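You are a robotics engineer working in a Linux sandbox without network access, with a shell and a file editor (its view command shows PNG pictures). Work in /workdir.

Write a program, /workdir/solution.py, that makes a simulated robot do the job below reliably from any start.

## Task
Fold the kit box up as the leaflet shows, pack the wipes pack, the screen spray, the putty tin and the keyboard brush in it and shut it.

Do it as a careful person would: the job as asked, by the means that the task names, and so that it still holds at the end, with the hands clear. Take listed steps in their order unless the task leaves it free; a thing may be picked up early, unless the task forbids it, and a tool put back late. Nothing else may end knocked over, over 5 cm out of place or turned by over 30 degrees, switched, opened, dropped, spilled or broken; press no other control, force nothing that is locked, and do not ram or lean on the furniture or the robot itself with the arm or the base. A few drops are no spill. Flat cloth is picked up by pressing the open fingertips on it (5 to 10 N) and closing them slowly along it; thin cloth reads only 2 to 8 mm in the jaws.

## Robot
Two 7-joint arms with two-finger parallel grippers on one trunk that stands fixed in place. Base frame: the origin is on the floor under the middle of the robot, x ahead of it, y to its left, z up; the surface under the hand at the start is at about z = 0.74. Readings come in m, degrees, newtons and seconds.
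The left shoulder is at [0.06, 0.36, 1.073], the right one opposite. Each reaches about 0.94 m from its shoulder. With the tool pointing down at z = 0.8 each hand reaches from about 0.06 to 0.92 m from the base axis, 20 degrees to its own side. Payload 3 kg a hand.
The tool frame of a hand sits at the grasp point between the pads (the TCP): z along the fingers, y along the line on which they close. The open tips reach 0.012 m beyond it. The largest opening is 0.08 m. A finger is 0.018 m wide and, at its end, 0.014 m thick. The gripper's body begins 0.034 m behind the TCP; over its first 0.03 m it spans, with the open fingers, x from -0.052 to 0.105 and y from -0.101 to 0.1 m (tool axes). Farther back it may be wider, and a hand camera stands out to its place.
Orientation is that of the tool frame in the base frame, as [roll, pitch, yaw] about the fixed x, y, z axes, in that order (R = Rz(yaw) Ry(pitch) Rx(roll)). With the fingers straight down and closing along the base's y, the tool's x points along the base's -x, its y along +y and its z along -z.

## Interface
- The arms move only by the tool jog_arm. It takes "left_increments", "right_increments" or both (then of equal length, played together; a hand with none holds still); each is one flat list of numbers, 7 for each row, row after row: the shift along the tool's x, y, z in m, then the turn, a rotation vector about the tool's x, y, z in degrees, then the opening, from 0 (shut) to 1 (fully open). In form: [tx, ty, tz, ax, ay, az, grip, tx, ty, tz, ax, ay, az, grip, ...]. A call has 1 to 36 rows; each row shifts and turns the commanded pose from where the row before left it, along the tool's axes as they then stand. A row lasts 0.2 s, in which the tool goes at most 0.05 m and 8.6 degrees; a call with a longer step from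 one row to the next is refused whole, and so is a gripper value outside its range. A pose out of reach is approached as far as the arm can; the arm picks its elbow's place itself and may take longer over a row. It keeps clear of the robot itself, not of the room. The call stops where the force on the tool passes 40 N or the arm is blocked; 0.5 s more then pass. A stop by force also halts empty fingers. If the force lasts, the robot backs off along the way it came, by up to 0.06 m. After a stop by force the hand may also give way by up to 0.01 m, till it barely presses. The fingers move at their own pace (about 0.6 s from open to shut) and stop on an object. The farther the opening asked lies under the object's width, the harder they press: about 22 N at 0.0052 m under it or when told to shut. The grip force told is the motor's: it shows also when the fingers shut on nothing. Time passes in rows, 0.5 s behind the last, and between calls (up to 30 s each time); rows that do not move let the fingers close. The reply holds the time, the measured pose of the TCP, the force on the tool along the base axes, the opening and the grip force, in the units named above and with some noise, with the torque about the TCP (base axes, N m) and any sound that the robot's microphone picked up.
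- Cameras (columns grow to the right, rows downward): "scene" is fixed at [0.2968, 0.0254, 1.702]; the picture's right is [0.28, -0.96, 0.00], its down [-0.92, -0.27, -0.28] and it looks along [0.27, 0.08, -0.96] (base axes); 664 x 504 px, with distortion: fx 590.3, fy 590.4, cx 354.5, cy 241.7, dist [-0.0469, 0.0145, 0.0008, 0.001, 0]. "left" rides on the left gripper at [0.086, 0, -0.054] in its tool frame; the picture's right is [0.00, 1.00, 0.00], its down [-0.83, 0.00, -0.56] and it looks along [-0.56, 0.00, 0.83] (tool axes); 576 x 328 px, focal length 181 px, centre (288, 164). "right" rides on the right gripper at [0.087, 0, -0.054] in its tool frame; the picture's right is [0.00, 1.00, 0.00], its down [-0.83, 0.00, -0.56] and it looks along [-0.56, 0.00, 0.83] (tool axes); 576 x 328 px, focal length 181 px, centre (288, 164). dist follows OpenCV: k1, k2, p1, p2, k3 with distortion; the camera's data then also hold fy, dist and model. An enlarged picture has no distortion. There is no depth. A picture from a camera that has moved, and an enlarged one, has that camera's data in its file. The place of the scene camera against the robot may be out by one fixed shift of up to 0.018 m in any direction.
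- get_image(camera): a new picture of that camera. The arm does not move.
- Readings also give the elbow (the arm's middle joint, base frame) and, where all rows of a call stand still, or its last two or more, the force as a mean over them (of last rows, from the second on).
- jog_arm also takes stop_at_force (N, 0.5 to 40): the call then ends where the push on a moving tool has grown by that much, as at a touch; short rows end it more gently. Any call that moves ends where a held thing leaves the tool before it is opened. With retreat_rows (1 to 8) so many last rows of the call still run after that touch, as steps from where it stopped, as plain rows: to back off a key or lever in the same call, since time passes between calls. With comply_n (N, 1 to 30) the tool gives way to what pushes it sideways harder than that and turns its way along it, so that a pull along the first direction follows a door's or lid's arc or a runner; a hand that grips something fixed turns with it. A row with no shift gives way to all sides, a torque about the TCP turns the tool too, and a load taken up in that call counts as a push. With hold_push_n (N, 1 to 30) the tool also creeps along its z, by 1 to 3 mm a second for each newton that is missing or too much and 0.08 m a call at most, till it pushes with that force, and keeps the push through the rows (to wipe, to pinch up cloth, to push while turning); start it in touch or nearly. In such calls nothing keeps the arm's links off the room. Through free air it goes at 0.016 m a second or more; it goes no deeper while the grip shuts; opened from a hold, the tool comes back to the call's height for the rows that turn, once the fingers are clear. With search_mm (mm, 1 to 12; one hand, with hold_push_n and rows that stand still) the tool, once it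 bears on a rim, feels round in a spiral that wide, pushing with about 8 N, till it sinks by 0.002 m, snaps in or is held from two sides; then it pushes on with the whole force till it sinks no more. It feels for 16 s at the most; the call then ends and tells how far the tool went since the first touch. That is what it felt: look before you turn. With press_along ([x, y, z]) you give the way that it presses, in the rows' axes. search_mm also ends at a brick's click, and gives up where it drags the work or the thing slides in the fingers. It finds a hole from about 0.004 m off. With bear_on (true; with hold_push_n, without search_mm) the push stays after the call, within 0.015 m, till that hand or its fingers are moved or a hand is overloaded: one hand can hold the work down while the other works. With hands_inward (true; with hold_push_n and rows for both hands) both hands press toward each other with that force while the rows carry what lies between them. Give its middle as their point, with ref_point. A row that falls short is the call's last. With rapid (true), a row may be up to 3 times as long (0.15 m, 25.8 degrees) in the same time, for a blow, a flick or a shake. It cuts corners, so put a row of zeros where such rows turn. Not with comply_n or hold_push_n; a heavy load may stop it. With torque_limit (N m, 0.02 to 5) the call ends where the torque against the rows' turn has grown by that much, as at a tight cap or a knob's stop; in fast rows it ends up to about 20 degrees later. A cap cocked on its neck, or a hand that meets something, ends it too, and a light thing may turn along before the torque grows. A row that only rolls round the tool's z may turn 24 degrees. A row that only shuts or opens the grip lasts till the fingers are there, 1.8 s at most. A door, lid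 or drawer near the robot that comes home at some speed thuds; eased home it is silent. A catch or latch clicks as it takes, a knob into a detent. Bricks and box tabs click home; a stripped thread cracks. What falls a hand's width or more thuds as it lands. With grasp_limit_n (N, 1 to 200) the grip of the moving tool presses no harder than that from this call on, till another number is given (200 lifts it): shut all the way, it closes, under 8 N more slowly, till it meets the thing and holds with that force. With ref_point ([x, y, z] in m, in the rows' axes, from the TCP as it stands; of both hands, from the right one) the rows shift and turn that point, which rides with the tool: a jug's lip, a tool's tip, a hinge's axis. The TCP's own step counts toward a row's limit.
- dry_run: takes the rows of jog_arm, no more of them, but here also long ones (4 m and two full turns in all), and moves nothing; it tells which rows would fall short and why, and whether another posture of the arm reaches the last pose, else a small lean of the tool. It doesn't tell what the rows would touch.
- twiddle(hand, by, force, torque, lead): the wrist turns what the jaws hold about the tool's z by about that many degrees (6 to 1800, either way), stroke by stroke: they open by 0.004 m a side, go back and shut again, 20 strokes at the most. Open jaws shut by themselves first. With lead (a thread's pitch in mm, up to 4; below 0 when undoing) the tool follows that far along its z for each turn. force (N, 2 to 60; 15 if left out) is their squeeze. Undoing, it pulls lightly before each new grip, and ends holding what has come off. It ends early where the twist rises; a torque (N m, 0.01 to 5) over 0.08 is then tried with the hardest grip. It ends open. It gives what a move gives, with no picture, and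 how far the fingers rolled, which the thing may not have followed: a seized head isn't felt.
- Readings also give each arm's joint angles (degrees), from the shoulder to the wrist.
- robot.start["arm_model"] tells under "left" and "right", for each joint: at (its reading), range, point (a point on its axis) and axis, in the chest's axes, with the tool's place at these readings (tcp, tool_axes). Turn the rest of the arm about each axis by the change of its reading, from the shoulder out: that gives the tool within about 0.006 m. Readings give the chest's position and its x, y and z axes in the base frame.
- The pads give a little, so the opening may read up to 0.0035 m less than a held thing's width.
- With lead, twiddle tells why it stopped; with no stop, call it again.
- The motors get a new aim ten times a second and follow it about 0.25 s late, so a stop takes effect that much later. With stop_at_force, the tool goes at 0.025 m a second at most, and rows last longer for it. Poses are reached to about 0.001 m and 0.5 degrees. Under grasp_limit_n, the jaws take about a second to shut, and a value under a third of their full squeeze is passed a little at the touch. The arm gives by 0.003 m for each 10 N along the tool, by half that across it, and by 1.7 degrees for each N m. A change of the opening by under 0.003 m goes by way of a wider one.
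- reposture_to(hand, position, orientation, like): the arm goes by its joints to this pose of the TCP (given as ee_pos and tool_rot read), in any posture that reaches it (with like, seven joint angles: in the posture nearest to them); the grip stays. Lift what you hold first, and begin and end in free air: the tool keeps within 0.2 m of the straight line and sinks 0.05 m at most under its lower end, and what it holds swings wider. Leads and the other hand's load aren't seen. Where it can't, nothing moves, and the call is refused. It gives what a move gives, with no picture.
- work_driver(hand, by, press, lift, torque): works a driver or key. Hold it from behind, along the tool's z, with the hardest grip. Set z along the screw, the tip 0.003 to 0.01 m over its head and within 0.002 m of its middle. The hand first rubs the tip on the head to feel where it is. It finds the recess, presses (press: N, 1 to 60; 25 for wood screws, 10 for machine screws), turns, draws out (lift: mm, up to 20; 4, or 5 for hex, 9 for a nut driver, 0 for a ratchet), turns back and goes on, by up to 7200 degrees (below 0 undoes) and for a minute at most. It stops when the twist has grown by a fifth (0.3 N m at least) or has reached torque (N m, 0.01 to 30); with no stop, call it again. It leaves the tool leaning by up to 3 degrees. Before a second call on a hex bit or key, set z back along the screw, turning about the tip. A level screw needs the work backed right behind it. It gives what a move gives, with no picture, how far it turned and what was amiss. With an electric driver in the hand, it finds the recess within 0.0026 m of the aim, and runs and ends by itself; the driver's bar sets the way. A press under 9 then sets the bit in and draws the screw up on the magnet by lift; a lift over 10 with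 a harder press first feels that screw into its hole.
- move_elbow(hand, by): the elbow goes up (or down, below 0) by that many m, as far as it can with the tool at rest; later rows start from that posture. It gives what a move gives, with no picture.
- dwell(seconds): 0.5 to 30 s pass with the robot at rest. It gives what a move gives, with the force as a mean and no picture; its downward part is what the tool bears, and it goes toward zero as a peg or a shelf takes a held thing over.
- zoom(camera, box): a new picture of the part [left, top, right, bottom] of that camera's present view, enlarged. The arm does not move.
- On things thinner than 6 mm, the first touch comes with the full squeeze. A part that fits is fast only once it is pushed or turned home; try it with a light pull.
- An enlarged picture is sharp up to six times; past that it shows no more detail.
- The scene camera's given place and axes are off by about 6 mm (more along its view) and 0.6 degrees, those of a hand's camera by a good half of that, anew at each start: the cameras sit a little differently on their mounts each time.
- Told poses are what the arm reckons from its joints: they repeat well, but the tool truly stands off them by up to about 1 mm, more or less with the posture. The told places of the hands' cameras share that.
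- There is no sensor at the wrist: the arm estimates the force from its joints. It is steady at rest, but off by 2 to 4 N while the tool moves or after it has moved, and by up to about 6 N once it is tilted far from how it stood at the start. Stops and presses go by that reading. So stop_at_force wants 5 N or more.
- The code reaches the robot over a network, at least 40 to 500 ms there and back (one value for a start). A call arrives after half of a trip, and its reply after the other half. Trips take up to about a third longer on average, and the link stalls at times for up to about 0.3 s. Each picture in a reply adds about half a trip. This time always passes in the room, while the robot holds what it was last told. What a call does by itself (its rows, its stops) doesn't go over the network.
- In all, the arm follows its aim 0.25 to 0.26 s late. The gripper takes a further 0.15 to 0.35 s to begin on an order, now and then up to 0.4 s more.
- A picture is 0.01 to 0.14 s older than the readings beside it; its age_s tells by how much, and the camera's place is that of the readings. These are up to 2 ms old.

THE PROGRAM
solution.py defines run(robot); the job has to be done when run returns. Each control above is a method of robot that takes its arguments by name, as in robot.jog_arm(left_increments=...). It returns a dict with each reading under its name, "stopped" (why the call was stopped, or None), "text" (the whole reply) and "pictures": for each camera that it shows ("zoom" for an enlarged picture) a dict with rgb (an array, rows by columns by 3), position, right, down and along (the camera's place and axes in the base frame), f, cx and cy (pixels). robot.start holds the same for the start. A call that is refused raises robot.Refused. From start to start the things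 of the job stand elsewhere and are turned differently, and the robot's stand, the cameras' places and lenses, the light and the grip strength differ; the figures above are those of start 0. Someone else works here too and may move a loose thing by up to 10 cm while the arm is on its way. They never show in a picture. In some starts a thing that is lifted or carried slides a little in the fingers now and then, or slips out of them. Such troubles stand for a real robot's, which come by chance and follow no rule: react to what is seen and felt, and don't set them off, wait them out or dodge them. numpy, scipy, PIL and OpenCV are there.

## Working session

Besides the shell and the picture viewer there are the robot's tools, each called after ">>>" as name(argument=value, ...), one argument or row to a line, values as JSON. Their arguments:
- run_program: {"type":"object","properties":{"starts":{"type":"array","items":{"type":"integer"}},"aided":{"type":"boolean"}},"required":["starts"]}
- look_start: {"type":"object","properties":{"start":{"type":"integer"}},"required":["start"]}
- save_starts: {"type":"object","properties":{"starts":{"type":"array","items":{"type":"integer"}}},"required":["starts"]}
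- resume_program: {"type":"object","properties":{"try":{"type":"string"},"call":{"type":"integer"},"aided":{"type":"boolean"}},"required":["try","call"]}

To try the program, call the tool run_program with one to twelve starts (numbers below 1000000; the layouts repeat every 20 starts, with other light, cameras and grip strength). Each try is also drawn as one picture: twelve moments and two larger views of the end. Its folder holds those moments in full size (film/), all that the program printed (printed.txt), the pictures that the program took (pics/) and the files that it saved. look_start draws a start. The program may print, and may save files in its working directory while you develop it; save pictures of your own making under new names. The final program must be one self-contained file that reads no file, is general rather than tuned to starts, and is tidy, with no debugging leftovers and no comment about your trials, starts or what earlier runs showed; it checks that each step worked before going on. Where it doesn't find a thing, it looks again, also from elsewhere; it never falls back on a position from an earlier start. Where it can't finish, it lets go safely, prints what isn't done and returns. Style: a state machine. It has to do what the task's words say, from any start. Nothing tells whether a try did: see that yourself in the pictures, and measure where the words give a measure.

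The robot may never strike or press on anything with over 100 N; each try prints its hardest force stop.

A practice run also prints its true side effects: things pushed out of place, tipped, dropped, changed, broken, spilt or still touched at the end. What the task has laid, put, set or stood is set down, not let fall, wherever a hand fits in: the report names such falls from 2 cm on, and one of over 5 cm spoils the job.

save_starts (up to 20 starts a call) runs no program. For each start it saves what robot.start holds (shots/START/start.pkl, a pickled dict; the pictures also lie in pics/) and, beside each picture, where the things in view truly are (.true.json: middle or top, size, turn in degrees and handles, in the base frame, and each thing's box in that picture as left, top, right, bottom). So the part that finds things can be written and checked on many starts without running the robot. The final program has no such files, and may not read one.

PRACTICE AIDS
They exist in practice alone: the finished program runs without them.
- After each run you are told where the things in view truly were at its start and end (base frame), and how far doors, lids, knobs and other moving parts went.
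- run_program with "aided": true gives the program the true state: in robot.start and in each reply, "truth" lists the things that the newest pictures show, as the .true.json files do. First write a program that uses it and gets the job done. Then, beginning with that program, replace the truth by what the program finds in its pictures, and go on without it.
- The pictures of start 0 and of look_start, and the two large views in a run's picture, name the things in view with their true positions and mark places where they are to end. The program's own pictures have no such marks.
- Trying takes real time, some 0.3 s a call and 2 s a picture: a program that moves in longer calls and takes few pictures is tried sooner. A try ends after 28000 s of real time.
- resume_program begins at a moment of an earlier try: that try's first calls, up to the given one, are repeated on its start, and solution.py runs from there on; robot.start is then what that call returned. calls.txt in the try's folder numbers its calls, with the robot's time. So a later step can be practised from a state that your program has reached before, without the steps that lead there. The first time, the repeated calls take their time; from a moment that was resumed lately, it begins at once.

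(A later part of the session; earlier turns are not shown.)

```bash
cd /workdir && python3 tmp/cl.py 061_start1 14 29;  python3 tmp/cl.py 061_start1 42 49; python3 tmp/cl.py 061_start1 62 70; python3 tmp/cl.py 061_start0 20 24;  python3 tmp/cl.py 061_start0 43 49; python3 tmp/cl.py 061_start0 72 78
```

```text
14 jog4 F[93.2 -23.8 72.5][-1 1 -0]w80 D[-144.5 24.6 15 ][-1 -1 2]w60 box=[1 0 1] tilt=0
15 jog3 F[93.2 -23.7 72.5][-0 1 -0]w80 D[-143.7 25.1 12.6][0 -1 2]w60
16 jog3 F[93.1 -23.7 72.6][-0 0 0]w80 D[-143.7 24.9 12.3][-0 -1 7]w60
17 jog1 F[93.2 -23.7 72.5][-0 0 0]w80 D[-143.7 25 12.3][0 -1 2]w60
18 jog4 F[93.8 -24.2 19.4][-1 -0 0]w80 D[-143.7 24.8 12.4][0 -1 1]w60
19 jog4 F[94.4 -24.1 17 ][-3 -2 9]w80 D[-143.8 24.8 12.5][0 -1 1]w60 box=[2 0 1] tilt=0
20 jog3 F[94.9 -23.8 16.8][-5 -4 18]w80 D[-144 24.8 12.6][1 -1 2]w60 box=[2 1 2] tilt=0
21 jog2 F[95.1 -23.3 16.9][-6 -4 20]w80 D[-144.1 24.8 12.7][-0 -1 2]w60
22 jog2 F[95.2 -23.3 16.8][-7 -5 22]w80 D[-144.1 24.8 12.7][-0 -2 1]w60
23 jog4 F[95.3 -23.2 16.8][-7 -5 22]w80 D[-139.8 24.7 12.6][-2 -0 1]w60
24 jog3 F[95.3 -23.2 16.8][-7 -5 23]w80 D[-136.3 24.5 12.2][-1 0 1]w60
25 jog3 F[96 -22.9 16.7][-4 -3 22]w80 D[-134.1 24.9 12.2][-5 0 1]w60
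26 jog2 F[96.3 -22.9 16.7][-3 -3 21]w80 D[-133.8 24.8 12.2][-6 2 2]w60 box=[3 2 1] tilt=0
27 jog19 F[97 -22.7 16.9][-2 -2 21]w80 D[-70.1 24.1 157.1][-0 -1 -0]w60 box=[3 3 2] tilt=0
28 jog12 F[97 -22.7 16.9][-1 -0 20]w80 D[-138.9 24.8 68.3][1 -0 1]w60
29 jog7 F[97 -24 25.1][-0 -1 0]w80 D[-138.7 24.4 68.5][0 -0 1]w60 box=[2 1 1] tilt=0
42 jog4 F[95.3 -24 16.9][-6 -5 18]w80 D[-143.6 24.7 12.4][-0 -0 0]w60 box=[2 1 2] tilt=0
43 jog2 F[95.4 -23.8 16.8][-7 -6 22]w80 D[-143.7 24.7 12.4][-0 0 0]w60
44 jog4 F[95.5 -23.7 16.8][-7 -6 22]w80 D[-139.7 24.6 12.9][-0 -2 -0]w60
45 jog4 F[95.6 -23.6 16.8][-6 -5 21]w80 D[-135.4 24 12.9][-2 -1 -0]w60
46 jog3 F[96.6 -23.2 17 ][-3 -3 20]w80 D[-133.8 24.8 13 ][-8 -0 0]w60 box=[2 2 2] tilt=0
47 jog19 F[97.2 -23.1 17 ][-2 -2 19]w80 D[-68.6 23.8 156.5][0 -1 0]w60 box=[3 3 2] fro=1 ns=1 tilt=0
48 jog12 F[97.2 -23.1 17 ][-1 -3 20]w80 D[-138.9 24.2 69 ][2 -0 0]w60
49 jog7 F[96.6 -23.8 25.1][0 -1 0]w80 D[-138.6 24.3 68.9][1 -0 1]w60 box=[1 2 1] ns=1 tilt=0
62 jog4 F[95.6 -23.5 16.6][-5 -5 18]w80 D[-143.2 24.8 12.5][-0 -1 0]w60 box=[2 2 2] ns=1 tilt=0
63 jog2 F[95.7 -23.5 16.5][-7 -6 22]w80 D[-143.3 24.8 12.5][-1 -1 -0]w60
64 jog4 F[95.6 -23.5 16.7][-7 -5 22]w80 D[-139.7 24.1 13 ][-0 -1 0]w60
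65 jog4 F[95.5 -23.4 16.7][-6 -5 22]w80 D[-135.5 24.7 13.1][-1 -1 -0]w60
66 jog3 F[96.3 -23 16.6][-3 -3 21]w80 D[-134.1 24.2 12.3][-6 0 1]w60 box=[3 3 2] ns=1 tilt=0
67 jog2 F[96.9 -23 16.7][-2 -3 20]w80 D[-133.6 24 12.3][-9 2 2]w60 box=[4 3 2] ns=1 tilt=0
68 jog19 F[98.2 -23 16.9][2 -1 19]w80 D[-70.9 23.4 157.6][-8 1 5]w60 bac=14 box=[26 3 56] fro=3 fs=43 ns=9 tilt=43
69 jog12 F[98.1 -23 16.8][1 -2 19]w80 D[-137.8 24.4 68.8][1 -1 0]w60 bac=2 box=[6 4 15] fro=2 fs=10 ns=1 tilt=10
70 jog7 F[96.8 -23.6 24.7][-1 -0 -1]w80 D[-137.5 24.4 68.6][-0 -1 1]w60 box=[3 2 2] fro=1 fs=14 ns=1 tilt=0
20 jog3 F[-142.7 -24.4 12.1][2 -0 3]w60 D[93.5 23.8 16.7][-3 8 20]w80 box=[-2 0 1] tilt=0
21 jog4 F[-139.9 -24.5 12.2][-4 -2 3]w60 D[93.7 23.6 16.7][-3 5 19]w80 box=[-3 -0 2] tilt=0
22 jog19 F[-75.1 -23.7 161.6][1 1 -1]w60 D[94 23.3 16.8][-1 4 20]w80 box=[-2 -1 1] tilt=0
23 jog12 F[-146.1 -24.8 69.3][3 -0 -1]w60 D[94.1 23.2 16.8][-1 5 19]w80
24 jog7 F[-145.8 -24.8 69.1][3 1 0]w60 D[96.2 24.2 26.6][-0 1 -1]w80 box=[-1 -0 2] tilt=0
43 jog2 F[-137.4 -24.2 12.1][-3 1 2]w60 D[94.5 23.6 16.7][-1 6 20]w80 box=[1 1 1] tilt=0
44 jog2 F[-136.3 -24.6 12.2][-2 2 3]w60 D[94.5 23.6 16.7][-1 6 21]w80
45 jog2 F[-136.1 -24.7 12.2][-6 1 3]w60 D[94.6 23.6 16.7][-1 5 20]w80
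46 jog2 F[-136.1 -24.7 12.2][-4 1 3]w60 D[94.7 23.5 16.7][-1 5 20]w80
47 jog19 F[-69.9 -23.7 158.2][-0 0 -1]w60 D[94.8 23.4 16.7][-1 6 21]w80 box=[1 -0 1] tilt=0
48 jog12 F[-142 -24.3 68.8][3 1 -1]w60 D[94.8 23.4 16.7][-1 6 22]w80
49 jog7 F[-141.9 -24.4 68.8][3 1 -1]w60 D[96 23.8 25.3][-0 0 -0]w80 box=[1 1 1] tilt=0
72 jog2 F[-135.2 -24.7 12.1][-10 -2 4]w60 D[95.8 23.2 16.9][0 3 20]w80 box=[2 -0 1] tilt=0
73 jog2 F[-135.2 -24.7 12.1][-3 0 2]w60 D[95.8 23.2 16.9][-0 3 20]w80
74 jog2 F[-135.2 -24.7 12.1][-8 -2 3]w60 D[95.8 23.2 16.9][0 3 20]w80
75 jog2 F[-135.2 -24.6 12.1][-7 -2 3]w60 D[95.8 23.2 16.9][0 3 20]w80
76 jog19 F[-70.7 -24.3 158.5][-9 -2 4]w60 D[96.7 22.8 16.8][2 2 18]w80 bac=14 box=[24 -0 55] flw=4 fro=2 fs=42 ns=15 tilt=43
77 jog12 F[-140.6 -24.2 68.3][3 1 -1]w60 D[96.7 22.8 16.8][3 2 18]w80 bac=2 box=[4 -1 14] fbe=1 flw=2 fro=2 fs=9 ns=1 tilt=9
78 jog7 F[-140.4 -24.3 68.2][3 2 -0]w60 D[96.3 24 24.8][1 1 -1]w80 box=[2 -0 1] fbe=1 flw=1 fro=1 fs=14 ns=1 tilt=0
```

```bash
cd /workdir && ls && ls src dev tmp && wc -l src/* && cat mk.sh && cat src/a_base.py
```

```text
__pycache__
dev
mk.sh
pics
runs
shots
solution.py
src
start0
tmp
dev:
e1.py
e10.py
e11.py
e12.py
e13.py
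e14.py
e15.py
e16.py
e17.py
e18.py
e19.py
e2.py
e20.py
e21.py
e22.py
e23.py
e24.py
e25.py
e26.py
e27.py
e28.py
e29.py
e3.py
e30.py
e31.py
e32.py
e33.py
e34.py
e35.py
e36.py
e37.py
e4.py
e5.py
e6.py
e7.py
e8.py
e9.py
lib0.py
mock.py
mockjob.py
rec.py
x1.py

src:
a_base.py
b_vision.py
c_arms.py
e_job.py

tmp:
a.png
b.png
cl.py
ev.py
geo.py
ik.py
k1.py
k2.py
k3.py
k4.py
lay.py
lk.py
m0.png
m1.png
m2.png
m3.png
mont.py
p.sh
pack.py
pack2.py
q.sh
rect.py
sw.py
t1.py
t2.py
t3.py
t4.py
t5.py
t6.py
t7.py
t8.py
t9.py
top.py
truth.pkl
v1.py
v2.py
  166 src/a_base.py
  220 src/b_vision.py
  177 src/c_arms.py
  353 src/e_job.py
  916 total
#!/bin/bash
# mk.sh 'practice arguments' [extra file]
cd /workdir; cat src/*.py dev/rec.py $2 > solution.py; printf "\n\ndef run(robot):\n    practice(robot, $1)\n" >> solution.py; python3 -m py_compile solution.py && date
"""Folds the kit box, packs the wipes, spray, putty and brush into it and shuts it.

Lengths are in mm and angles in degrees. In the box frame the origin lies on the table under the
middle of the base, y runs toward the lid, x away from the robot and z up.
"""
import math
from collections import namedtuple

import cv2
import numpy as np
from scipy.optimize import least_squares
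from scipy.spatial.transform import Rotation

HANDS = ('left', 'right')
TABLE = 740.0
X, Y, Z = np.eye(3)


class Trouble(Exception):
    """A step did not turn out as it should."""


# ---------------------------------------------------------------------------------- geometry

def vec(*values):
    return np.array(values, float)


def unit(v):
    return np.asarray(v, float) / np.linalg.norm(v)


def cs(angle):
    return math.cos(math.radians(angle)), math.sin(math.radians(angle))


def wrap(angle, period=360.0):
    return (angle + period / 2) % period - period / 2


def rot(axis, angle):
    x, y, z = unit(axis)
    c, s = cs(angle)
    cross = np.array([[0, -z, y], [z, 0, -x], [-y, x, 0]])
    return np.eye(3) + s * cross + (1 - c) * cross @ cross


def from_rotvec(v):
    return Rotation.from_rotvec(v, degrees=True).as_matrix()


def to_rotvec(R):
    return Rotation.from_matrix(R).as_rotvec(degrees=True)


def upright(heading):
    """Tool axes with the fingers straight down and the camera toward the heading."""
    return rot(Z, heading) @ np.diag([1.0, -1.0, -1.0])


# ------------------------------------------------------------------------------- the blank

CARD = 3.0
SIDE_X, SIDE_LEN, EAR_Y = 78.8, 49.5, 80.7
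FRONT_Y, FRONT_LEN, ROLL_LEN = -84.0, 49.2, 102.0
BACK_Y, BACK_LEN, LID_LEN = 84.0, 49.0, 158.0
WING_X, WING_LEN = 74.5, 40.0
FLAP_Y, FLAP_LEN = 291.0, 40.0
SIDES = {1: 'far', -1: 'near'}

Panel = namedtuple('Panel', 'parent crease outward outline')


def blank_panels():
    """The panels of the flat blank, parents first."""
    def panel(parent, crease, outward, outline):
        return Panel(parent, vec(*crease, CARD / 2), vec(*outward, 0), np.array(outline, float))

    def both_halves(half):
        return half + [(-x, y) for x, y in reversed(half)]

    panels = {
        'base': panel(None, (0, 0), (0, 1), both_halves([(SIDE_X, FRONT_Y), (SIDE_X, BACK_Y)])),
        'front': panel('base', (0, FRONT_Y), (0, -1), both_halves([(80, FRONT_Y), (80, -133.2)])),
        'rim': panel('front', (0, -133.2), (0, -1), both_halves([(77, -133.2), (77, -139.9)])),
        'inner': panel('rim', (0, -139.9), (0, -1), both_halves([(76.5, -139.9), (73, -187)])),
        'back': panel('base', (0, BACK_Y), (0, 1), both_halves([(78, BACK_Y), (78, 133)])),
        'lid': panel('back', (0, 133), (0, 1), both_halves([(WING_X, 133), (WING_X, FLAP_Y)])),
        'flap': panel('lid', (0, FLAP_Y), (0, 1), both_halves([(69.5, FLAP_Y), (58, 331)])),
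    }
    for s, side in SIDES.items():
        def half(points):
            return [(s * x, y) for x, y in points]

        wall = f'{side} wall'
        panels[wall] = panel('base', (s * SIDE_X, 0), (s, 0), half(
            [(SIDE_X, -EAR_Y), (128.3, -EAR_Y), (128.3, EAR_Y), (SIDE_X, EAR_Y)]))
        panels[f'{side} front ear'] = panel(wall, (0, -EAR_Y), (0, -1), half(
            [(81.5, -EAR_Y), (126.4, -EAR_Y), (126.4, -120), (116.5, -140), (81.5, -140)]))
        panels[f'{side} back ear'] = panel(wall, (0, EAR_Y), (0, 1), half(
            [(81.5, EAR_Y), (126.2, EAR_Y), (126.2, 116.5), (116, 136.5), (81.5, 136.5)]))
        panels[f'{side} wing'] = panel('lid', (s * WING_X, 0), (s, 0), half(
            [(WING_X, 139.3), (90.5, 147.5), (100, 158), (108, 171), (114.7, 186), (114.7, 269.5), (WING_X, 284.5)]))
        panels[f'{side} tab'] = panel('inner', (0, -187), (0, -1), half(
            [(26, -187), (60, -187), (58, -190), (28, -190)]))
    return panels


PANELS = blank_panels()


class Box:
    """Where the box is believed to be and how far each crease is folded."""

    def __init__(self, x, y, yaw, hand=1, folds=None):
        self.x, self.y, self.yaw, self.hand = x, y, yaw, hand
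        self.folds = dict(folds or dict.fromkeys(PANELS, 0.0))
        self.origin = vec(x, y, TABLE)
        self.axes = rot(Z, yaw) @ np.diag([1.0, hand, 1.0])

    def value(self, name):
        return self.folds[name] if name in PANELS else getattr(self, name)

    def changed(self, values):
        place = [values.get(name, getattr(self, name)) for name in ('x', 'y', 'yaw')]
        return Box(*place, self.hand, {name: values.get(name, a) for name, a in self.folds.items()})

    def world(self, point):
        return self.origin + np.asarray(point, float) @ self.axes.T

    def local(self, point):
        return (np.asarray(point, float) - self.origin) @ self.axes

    def placements(self):
        """For each panel the turn and shift that take it from the flat blank into the room."""
        placed = {'base': (self.axes, self.origin)}
        for name, panel in PANELS.items():
            if panel.parent:
                R, p = placed[panel.parent]
                fold = rot((panel.outward[1], -panel.outward[0], 0), self.folds[name])
                placed[name] = (R @ fold, p + R @ (panel.crease - fold @ panel.crease))
        return placed

    def solids(self, names=PANELS):
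        """The corners of each panel in the room."""
        placed = self.placements()
        return [SLABS[name] @ placed[name][0].T + placed[name][1] for name in names]


def prism(outline, height):
    return np.array([(x, y, z) for z in (0, height) for x, y in outline], float)


def rim_samples(outline, spacing=5.0):
    """Points along an outline, each with the direction of its edge."""
    points, directions = [], []
    for a, b in zip(outline, np.roll(outline, -1, axis=0)):
        count = int(np.linalg.norm(b - a) / spacing)
        for i in range(count):
            points.append(vec(*(a + (b - a) * (i + 0.5) / count), 0))
            directions.append(vec(*unit(b - a), 0))
    return np.array(points), np.array(directions)


SLABS = {name: prism(panel.outline, CARD) for name, panel in PANELS.items()}
RIMS = {name: rim_samples(panel.outline) for name, panel in PANELS.items()}
```

```bash
cd /workdir && cat src/b_vision.py
```

```text
# ------------------------------------------------------------------------------------ vision

def sample(image, uv):
    uv = uv.astype(np.float32)
    return cv2.remap(image, uv[..., 0], uv[..., 1], cv2.INTER_LINEAR)


class Camera:
    """What is known of one camera beyond its data sheet: its mounting error and its white."""

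    def __init__(self, shift_sigma, turn_sigma):
        self.sigma = vec(shift_sigma, shift_sigma, 2 * shift_sigma, *[turn_sigma] * 3)
        self.mount = np.zeros(6)
        self.white = None


class View:
    """A picture with its camera's place."""

    def __init__(self, picture, camera, robot_parts=()):
        self.camera = camera
        self.told = (np.array(picture['position']) * 1000,
                     np.column_stack([picture[axis] for axis in ('right', 'down', 'along')]))
        self.focal = vec(picture['f'], picture.get('fy') or picture['f'])
        self.centre = vec(picture['cx'], picture['cy']) - 0.5
        self.dist = picture.get('dist')
        self.raw = cv2.GaussianBlur(picture['rgb'].astype(np.float32), (0, 0), 0.7)
        self.shape = self.raw.shape[:2]
        self.free = self.mask_robot(robot_parts)
        if camera.white is None:
            camera.white = self.guess_white()
        self.balance()

    def guess_white(self):
        """The colour of the table: that of the bright pixels which are least tinged."""
        pixels = self.raw[::3, ::3].reshape(-1, 3) + 1
        pixels = pixels[pixels.min(1) > np.percentile(pixels.min(1), 85)]
        tinge = pixels[:, 0] / pixels[:, 2]
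        white = np.median(pixels[tinge <= np.percentile(tinge, 60)], axis=0)
        return white / white[1]

    def balance(self):
        """Derives the measures of how much each pixel looks like card."""
        self.rgb = self.raw / self.camera.white.astype(np.float32)
        r, g, b = np.moveaxis(self.rgb + 4, 2, 0)
        self.brown = r - g
        red, yellow = np.log(r / g), np.log(g / b)
        card = np.minimum((red - 0.085) / 0.03, (yellow - 0.11) / 0.05)
        card = np.minimum(card, np.minimum((0.42 - red) / 0.05, (0.8 - yellow) / 0.1))
        self.card = np.clip(card, -1, 1) * self.free * np.clip((g - 15) / 15, 0, 1)

    def place(self, mount=None):
        mount = self.camera.mount if mount is None else mount
        p, R = self.told
        return p + R @ mount[:3], R @ from_rotvec(mount[3:])

    def project(self, points, place=None):
        p, R = place or self.place()
        local = (points - p) @ R
        xy = local[..., :2] / np.maximum(local[..., 2:], 10)
        if self.dist is not None:
            k1, k2, p1, p2, k3 = self.dist
            xy = np.clip(xy, -1.5, 1.5)
            x, y = xy[..., 0], xy[..., 1]
            r2 = x * x + y * y
            radial = 1 + r2 * (k1 + r2 * (k2 + r2 * k3))
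            xy = np.stack([x * radial + 2 * p1 * x * y + p2 * (r2 + 2 * x * x),
                           y * radial + p1 * (r2 + 2 * y * y) + 2 * p2 * x * y], -1)
        return xy * self.focal + self.centre

    def silhouette(self, solids):
        """Mask of the pixels that these convex solids cover."""
        mask, place = np.zeros(self.shape, np.uint8), self.place()
        for corners in solids:
            if ((corners - place[0]) @ place[1][:, 2]).max() > 15:
                uv = np.clip(self.project(corners, place), -4000, 4000)
                cv2.fillConvexPoly(mask, cv2.convexHull((uv * 8).astype(np.int32)), 1, shift=3)
        return mask

    def mask_robot(self, parts):
        """1 where the robot does not hide the room."""
        p, R = self.place()
        cube = np.array([(x, y, z) for x in (-1, 1) for y in (-1, 1) for z in (-0.4, 0.4)]) @ R.T
        solids = []
        for a, b, radius in parts:
            centres = np.linspace(a, b, 6)
            centres = centres[(centres - p) @ R[:, 2] > radius + 10]
            if len(centres):
                solids.append((centres[[0, -1], None] + cube * radius).reshape(-1, 3))
        return 1 - self.silhouette(solids).astype(np.float32)

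    def overlap(self, box):
        """How well the box's outline covers the card in the picture."""
        return float((self.card * self.silhouette(box.solids())).sum())

    def edge_matches(self, box, reach):
        """Pairs points on the box's outline with the card's edge, within reach mm of them."""
        place, placed, outline = self.place(), box.placements(), self.silhouette(box.solids())
        steps, matches = np.linspace(-1, 1, 25), {}
        for name, (points, directions) in RIMS.items():
            R, p = placed[name]
            room = points @ R.T + p
            bottom, top = self.project(room, place), self.project(room + CARD * R[:, 2], place)
            normal = (self.project(room + directions @ R.T, place) - bottom)[:, ::-1] * (1, -1)
            normal /= np.linalg.norm(normal, axis=1, keepdims=True) + 1e-9
            middle = self.project(SLABS[name].mean(0) @ R.T + p, place)
            normal *= np.sign((((bottom + top) / 2 - middle) * normal).sum(1))[:, None]
            upper = ((top - bottom) * normal).sum(1) > 0
            uv = np.where(upper[:, None], top, bottom)
            depth = (room - place[0]) @ place[1][:, 2]
            scale = self.focal[0] / np.maximum(depth, 30)
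            span = np.maximum(reach * scale, 3.0)
            line = uv[:, None] + normal[:, None] * (span[:, None] * steps)[..., None]
            covered = sample(outline, line)
            usable = ((depth > 30) & (covered[:, -4:].max(1) == 0) & (covered[:, :4].min(1) == 1)
                      & (sample(self.free, line).min(1) > 0.99))
            brown, card = sample(self.brown, line), sample(self.card, line)
            drop = brown[:, :-4] - brown[:, 4:]
            peak = drop.argmax(1)
            weight = np.maximum(drop - 0.5 * drop.max(1, keepdims=True), 0)
            weight *= abs(np.arange(drop.shape[1]) - peak[:, None]) <= 6
            offset = (weight * steps[2:-2]).sum(1) / (weight.sum(1) + 1e-9) * span
            found = usable & (card[:, :3].mean(1) > 0.3) & (card[:, -3:].mean(1) < 0.1)
            if usable.any():
                matches[name] = Match((points + np.outer(upper, CARD * Z))[found], normal[found],
                                      ((uv * normal).sum(1) + offset)[found], scale[found], usable.sum())
        return matches

    def from_above(self, image, xs, ys, height=0.0):
        """An image of this view laid flat on a level plane; rows run along x, columns along y."""
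        grid = np.stack([*np.meshgrid(xs, ys, indexing='ij'), np.full((len(xs), len(ys)), TABLE + height)], -1)
        p, R = self.place()
        ahead = (grid - p) @ R[:, 2] > 20
        return sample(image, np.where(ahead[..., None], self.project(grid), -10))


Match = namedtuple('Match', 'points normals targets scales sought')
Fit = namedtuple('Fit', 'box share count')


def fit_box(views, box, spreads, reaches=(8, 4, 2.5), cameras=()):
    """Fits the values named in spreads (each with its prior spread), and these cameras' mounts."""
    names = list(spreads)
    prior = vec(*[box.value(n) for n in names], *[0] * (6 * len(cameras)))
    sigma = np.concatenate([list(spreads.values())] + [camera.sigma for camera in cameras])
    state = np.concatenate([prior[:len(names)]] + [camera.mount for camera in cameras])

    def misses(values):
        placed = box.changed(dict(zip(names, values))).placements()
        mounts = dict(zip(cameras, values[len(names):].reshape(-1, 6)))
        result = []
        for view, matches in zip(views, found):
            room = np.concatenate([m.points @ placed[n][0].T + placed[n][1] for n, m in matches.items()])
            normals, targets, scales = (np.concatenate([m[i] for m in matches.values()]) for i in (1, 2, 3))
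            uv = view.project(room, view.place(mounts.get(view.camera)))
            result.append(((uv * normals).sum(1) - targets) / np.minimum(scales, 1.5))
        return np.concatenate(result)

    for reach in reaches:
        found = [view.edge_matches(box, reach) for view in views]
        views, found = [v for v, m in zip(views, found) if m], [m for m in found if m]
        if not views or len(misses(state)) < 20:
            return Fit(box, 0.0, 0)

        def residuals(values):
            miss = misses(values)
            return np.r_[miss / (1 + (miss / (reach / 4)) ** 2) ** 0.35, (values - prior) / sigma]

        state = least_squares(residuals, state, x_scale=sigma, max_nfev=12).x
        box = box.changed(dict(zip(names, state)))
        for camera, mount in zip(cameras, state[len(names):].reshape(-1, 6)):
            camera.mount = mount
    count = int((abs(misses(state)) < 1.5).sum())
    return Fit(box, count / sum(m.sought for matches in found for m in matches.values()), count)


def scan_fold(views, box, name, angles):
    """The angle of one crease that best explains the views; among equals, the expected one."""
    angles = np.array(angles, float)
    scores = np.array([sum(view.overlap(box.changed({name: a})) for view in views) for a in angles])
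    return float(angles[np.argmax(scores - 0.5 * abs(angles - box.folds[name]))])


def search_box(view, folds, hand=None, cell=4.0):
    """Finds the box anywhere on the table by matching its footprint with the card in view."""
    xs, ys = np.arange(50, 1150, cell), np.arange(-700, 700, cell)
    card = view.from_above(view.card, xs, ys)
    size, best = int(380 / cell), (-np.inf,)
    for yaw in range(-90, 90, 4):
        for sign in (hand,) if hand else (1, -1):
            inside = np.zeros((2 * size + 1,) * 2, np.uint8)
            for corners in Box(0, 0, yaw, sign, folds).solids():
                cv2.fillConvexPoly(inside, cv2.convexHull(np.int32(np.round(corners[:, 1::-1] / cell) + size)), 1)
            border = cv2.dilate(inside, np.ones((11, 11), np.uint8)) - inside
            score = cv2.filter2D(card, -1, inside - np.float32(2.5) * border, borderType=cv2.BORDER_CONSTANT)
            i, j = np.unravel_index(score.argmax(), score.shape)
            best = max(best, (score[i, j], xs[i], ys[j], yaw, sign))
    return Box(*best[1:], folds)


def climb(views, box):
    """Shifts and turns the box step by step to where its outline covers the most card."""
    def score(candidate):
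        return sum(view.overlap(candidate) for view in views)

    best = score(box)
    for size in (24, 12, 6, 3):
        for _ in range(8):
            c, s = cs(box.yaw)
            swing = math.radians(size / 4) * 80 * box.hand
            steps = [(size * c, size * s, 0), (-size * s, size * c, 0), (swing * c, swing * s, size / 4)]
            trials = [box.changed({'x': box.x + k * x, 'y': box.y + k * y, 'yaw': box.yaw + k * yaw})
                      for x, y, yaw in steps for k in (1, -1)]
            scores = [score(trial) for trial in trials]
            if max(scores) <= best:
                break
            best, box = max(scores), trials[int(np.argmax(scores))]
    return box
```

```bash
cd /workdir && cat src/c_arms.py
```

```text
# -------------------------------------------------------------------------------------- arms

Pose = namedtuple('Pose', 'p R opening', defaults=(None, None, None))
TIP = vec(0, 0, 12)
FINGER_WIDTH, FINGER_THICKNESS, FULL_OPENING = 17.2, 14.3, 80.0
ELBOW_OUT = 50.0


class Chain:
    """The kinematics of one arm."""

    def __init__(self, hand, start):
        model = start['arm_model'][hand]
        self.side = 1 if hand == 'left' else -1
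        self.chest = (np.array(start['chest axes']).T, np.array(start['chest position']) * 1000)
        self.joints = list(zip(np.array(model['axis']), np.array(model['point']) * 1000, model['at']))
        self.tool = (np.array(model['tcp']) * 1000, np.array(model['tool_axes']).T)
        self.limits = np.array(model['range']).T

    def forward(self, angles):
        """The tool's pose, and a point on and the direction of each joint's axis."""
        R, p = self.chest
        points, axes = [], []
        for (axis, point, reading), angle in zip(self.joints, angles):
            points.append(R @ point + p)
            axes.append(R @ axis)
            turn = rot(axis, angle - reading)
            R, p = R @ turn, p + R @ (point - turn @ point)
        return Pose(R @ self.tool[0] + p, R @ self.tool[1]), points, axes

    def elbow_circle(self, points):
        """How far the elbow is swung outward from its highest place, and the rise of its circle."""
        line = unit(points[4] - points[0])
        up = unit(Z - line * line[2])
        high, out = (points[3] - points[0]) @ up, (points[3] - points[0]) @ np.cross(up, line) * self.side
        return math.degrees(math.atan2(out, high)), math.hypot(out, high) * up[2]

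    def solve(self, pose, swivel=ELBOW_OUT):
        """Joint angles for a pose with the elbow swung out, and by how much they miss it."""
        def misses(angles):
            tool, points, _ = self.forward(angles)
            return np.r_[tool.p - pose.p, 2 * to_rotvec(pose.R.T @ tool.R),
                         0.2 * (self.elbow_circle(points)[0] - swivel)]

        heading = wrap(math.degrees(math.atan2(-pose.R[1, 0], -pose.R[0, 0])) * self.side + 90) - 90
        low, high = self.limits[0] + 4, self.limits[1] - 4
        low[1] = 8
        guess = np.clip([-30, 55, 65, 120, -swivel, 50, 55 + heading], low + 1, high - 1)
        result = least_squares(misses, guess, bounds=(low, high), max_nfev=40)
        return result.x, float(np.linalg.norm(result.fun[:6]))

    def parts(self, angles, tool, opening):
        """Capsules (two ends and a radius) that enclose the arm and its hand."""
        _, points, axes = self.forward(angles)
        shoulder, elbow, wrist = points[0], points[3], points[4]
        back, across = axes[4] * np.sign(axes[4] @ (elbow - wrist)), -axes[5]
        hand = [((0, 0, -240), (0, 0, -120), 46), ((0, 75, -64), (0, -75, -64), 31),
                ((88, 0, -56), (50, 0, -80), 19), ((-41, 0, -50), (-41, 0, -80), 16)]
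        hand += [((0, s * (opening / 2 + 7), 2), (0, s * (opening / 2 + 18), -32), 13) for s in (1, -1)]
        return [(shoulder, elbow, 75), (wrist + 360 * back, wrist + 240 * back, 60),
                (wrist + 200 * back + 75 * across, wrist + 90 * across, 35),
                (wrist - 20 * across, wrist + 80 * across, 50), (wrist, tool.p - 207 * tool.R[:, 2], 48)
                ] + [(tool.p + tool.R @ a, tool.p + tool.R @ b, radius) for a, b, radius in hand]


class Arms:
    """Moves the arms through way points given in the base frame."""

    def __init__(self, robot):
        self.robot = robot
        self.reading = robot.start
        self.chains = {hand: Chain(hand, robot.start) for hand in HANDS}
        self.aim = {hand: self.pose(hand) for hand in HANDS}
        self.clicks = 0

    def call(self, control, **arguments):
        try:
            reply = getattr(self.robot, control)(**arguments)
        except self.robot.Refused as refusal:
            raise Trouble(f'{control} was refused: {refusal}') from refusal
        if 'left_ee_pos' in reply:
            self.reading = reply
        self.clicks += sum(line.count('click') for line in reply['text'].splitlines() if 'heard' in line)
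        return reply

    def pose(self, hand):
        R = Rotation.from_euler('xyz', self.reading[f'{hand}_tool_rot'], degrees=True).as_matrix()
        return Pose(np.array(self.reading[f'{hand}_ee_pos']) * 1000, R, min(self.opening(hand), FULL_OPENING))

    def opening(self, hand):
        return self.reading[f'{hand}_width'] * 1000

    def force(self, hand):
        return np.array(self.reading[f'{hand}_ft_force'])

    def angles(self, hand):
        return self.reading[f'{hand}_joint angles']

    def parts(self):
        return [part for hand in HANDS
                for part in self.chains[hand].parts(self.angles(hand), self.pose(hand), self.opening(hand))]

    def take_aim(self, hand):
        """Takes the measured pose as the one that further steps start from."""
        self.aim[hand] = self.pose(hand)._replace(opening=self.aim[hand].opening)

    def shifted(self, hand, shift, opening=None):
        return Pose(self.aim[hand].p + shift, None, opening)

    def plan_rows(self, paths, step, turn):
        """Cuts the paths into the same number of short steps for each hand."""
        rows = {hand: [self.aim[hand]] for hand in paths}
        for i in range(max(map(len, paths.values()))):
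            legs = {}
            for hand, path in paths.items():
                now = rows[hand][-1]
                goal = Pose(*(old if new is None else new for old, new in zip(now, path[min(i, len(path) - 1)])))
                legs[hand] = (now, goal.p - now.p, to_rotvec(now.R.T @ goal.R), goal.opening)
            count = max(math.ceil(max(np.linalg.norm(shift) / step, np.linalg.norm(spin) / turn, 1) - 1e-6)
                        for _, shift, spin, _ in legs.values())
            for hand, (now, shift, spin, opening) in legs.items():
                rows[hand] += [Pose(now.p + shift * k / count, now.R @ from_rotvec(spin * k / count), opening)
                               for k in range(1, count + 1)]
        return rows

    def move(self, paths, step=40.0, turn=8.0, rest=0, **options):
        """Plays the hands' paths together; a row goes at most step mm and turn degrees."""
        rows = {hand: poses + poses[-1:] * rest for hand, poses in self.plan_rows(paths, step, turn).items()}
        for first in range(0, len(next(iter(rows.values()))) - 1, 36):
            increments = {}
            for hand, poses in rows.items():
                poses = poses[first:first + 37]
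                increments[f'{hand}_increments'] = [
                    float(value) for a, b in zip(poses, poses[1:])
                    for value in (*(a.R.T @ (b.p - a.p) / 1000), *to_rotvec(a.R.T @ b.R), b.opening / FULL_OPENING)]
            reply = self.call('jog_arm', **increments, **options)
            for hand, poses in rows.items():
                self.aim[hand] = poses[first:first + 37][-1]
            if reply['stopped'] or 'out of reach' in reply['text']:
                for hand in paths:
                    self.take_aim(hand)
                raise Trouble(f"a move ended early: {reply['stopped'] or 'out of reach'}")

    def grip(self, hand, opening):
        self.move({hand: [Pose(opening=opening)]}, rest=1)

    def swing(self, hand, pose):
        """Goes by the joints to a pose in free air, arriving with the elbow out."""
        angles, _ = self.chains[hand].solve(pose)
        reply = self.call('reposture_to', hand=hand, position=(pose.p / 1000).tolist(), like=angles.tolist(),
                          orientation=Rotation.from_matrix(pose.R).as_euler('xyz', degrees=True).tolist())
        self.take_aim(hand)
        if reply['stopped']:
            raise Trouble(f"a swing ended early: {reply['stopped']}")

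    def spread(self, *hands):
        """Swings the elbows out again, which keeps the two wrists apart."""
        for hand in hands or HANDS:
            chain = self.chains[hand]
            swivel, rise = chain.elbow_circle(chain.forward(self.angles(hand))[1])
            if swivel < ELBOW_OUT - 10:
                self.call('move_elbow', hand=hand, by=rise * (cs(ELBOW_OUT)[0] - cs(swivel)[0]) / 1000)

    def press(self, hand, force, travel=8.0, direction=-Z, give=0.3):
        """Goes on in a direction until the hand bears with this force; tells whether it met something."""
        idle, first = self.force(hand), self.aim[hand].p
        for _ in range(12):
            borne = (idle - self.force(hand)) @ direction
            if abs(borne - force) < max(1.5, 0.12 * force):
                return True
            if borne < 2 and (self.aim[hand].p - first) @ direction > travel:
                return False
            advance = min(6.0, give * (force - borne) + (1.0 if borne < 2 else 0))
            self.move({hand: [self.shifted(hand, advance * direction)]}, step=2, rest=1)
        return (idle - self.force(hand)) @ direction > force / 2
```

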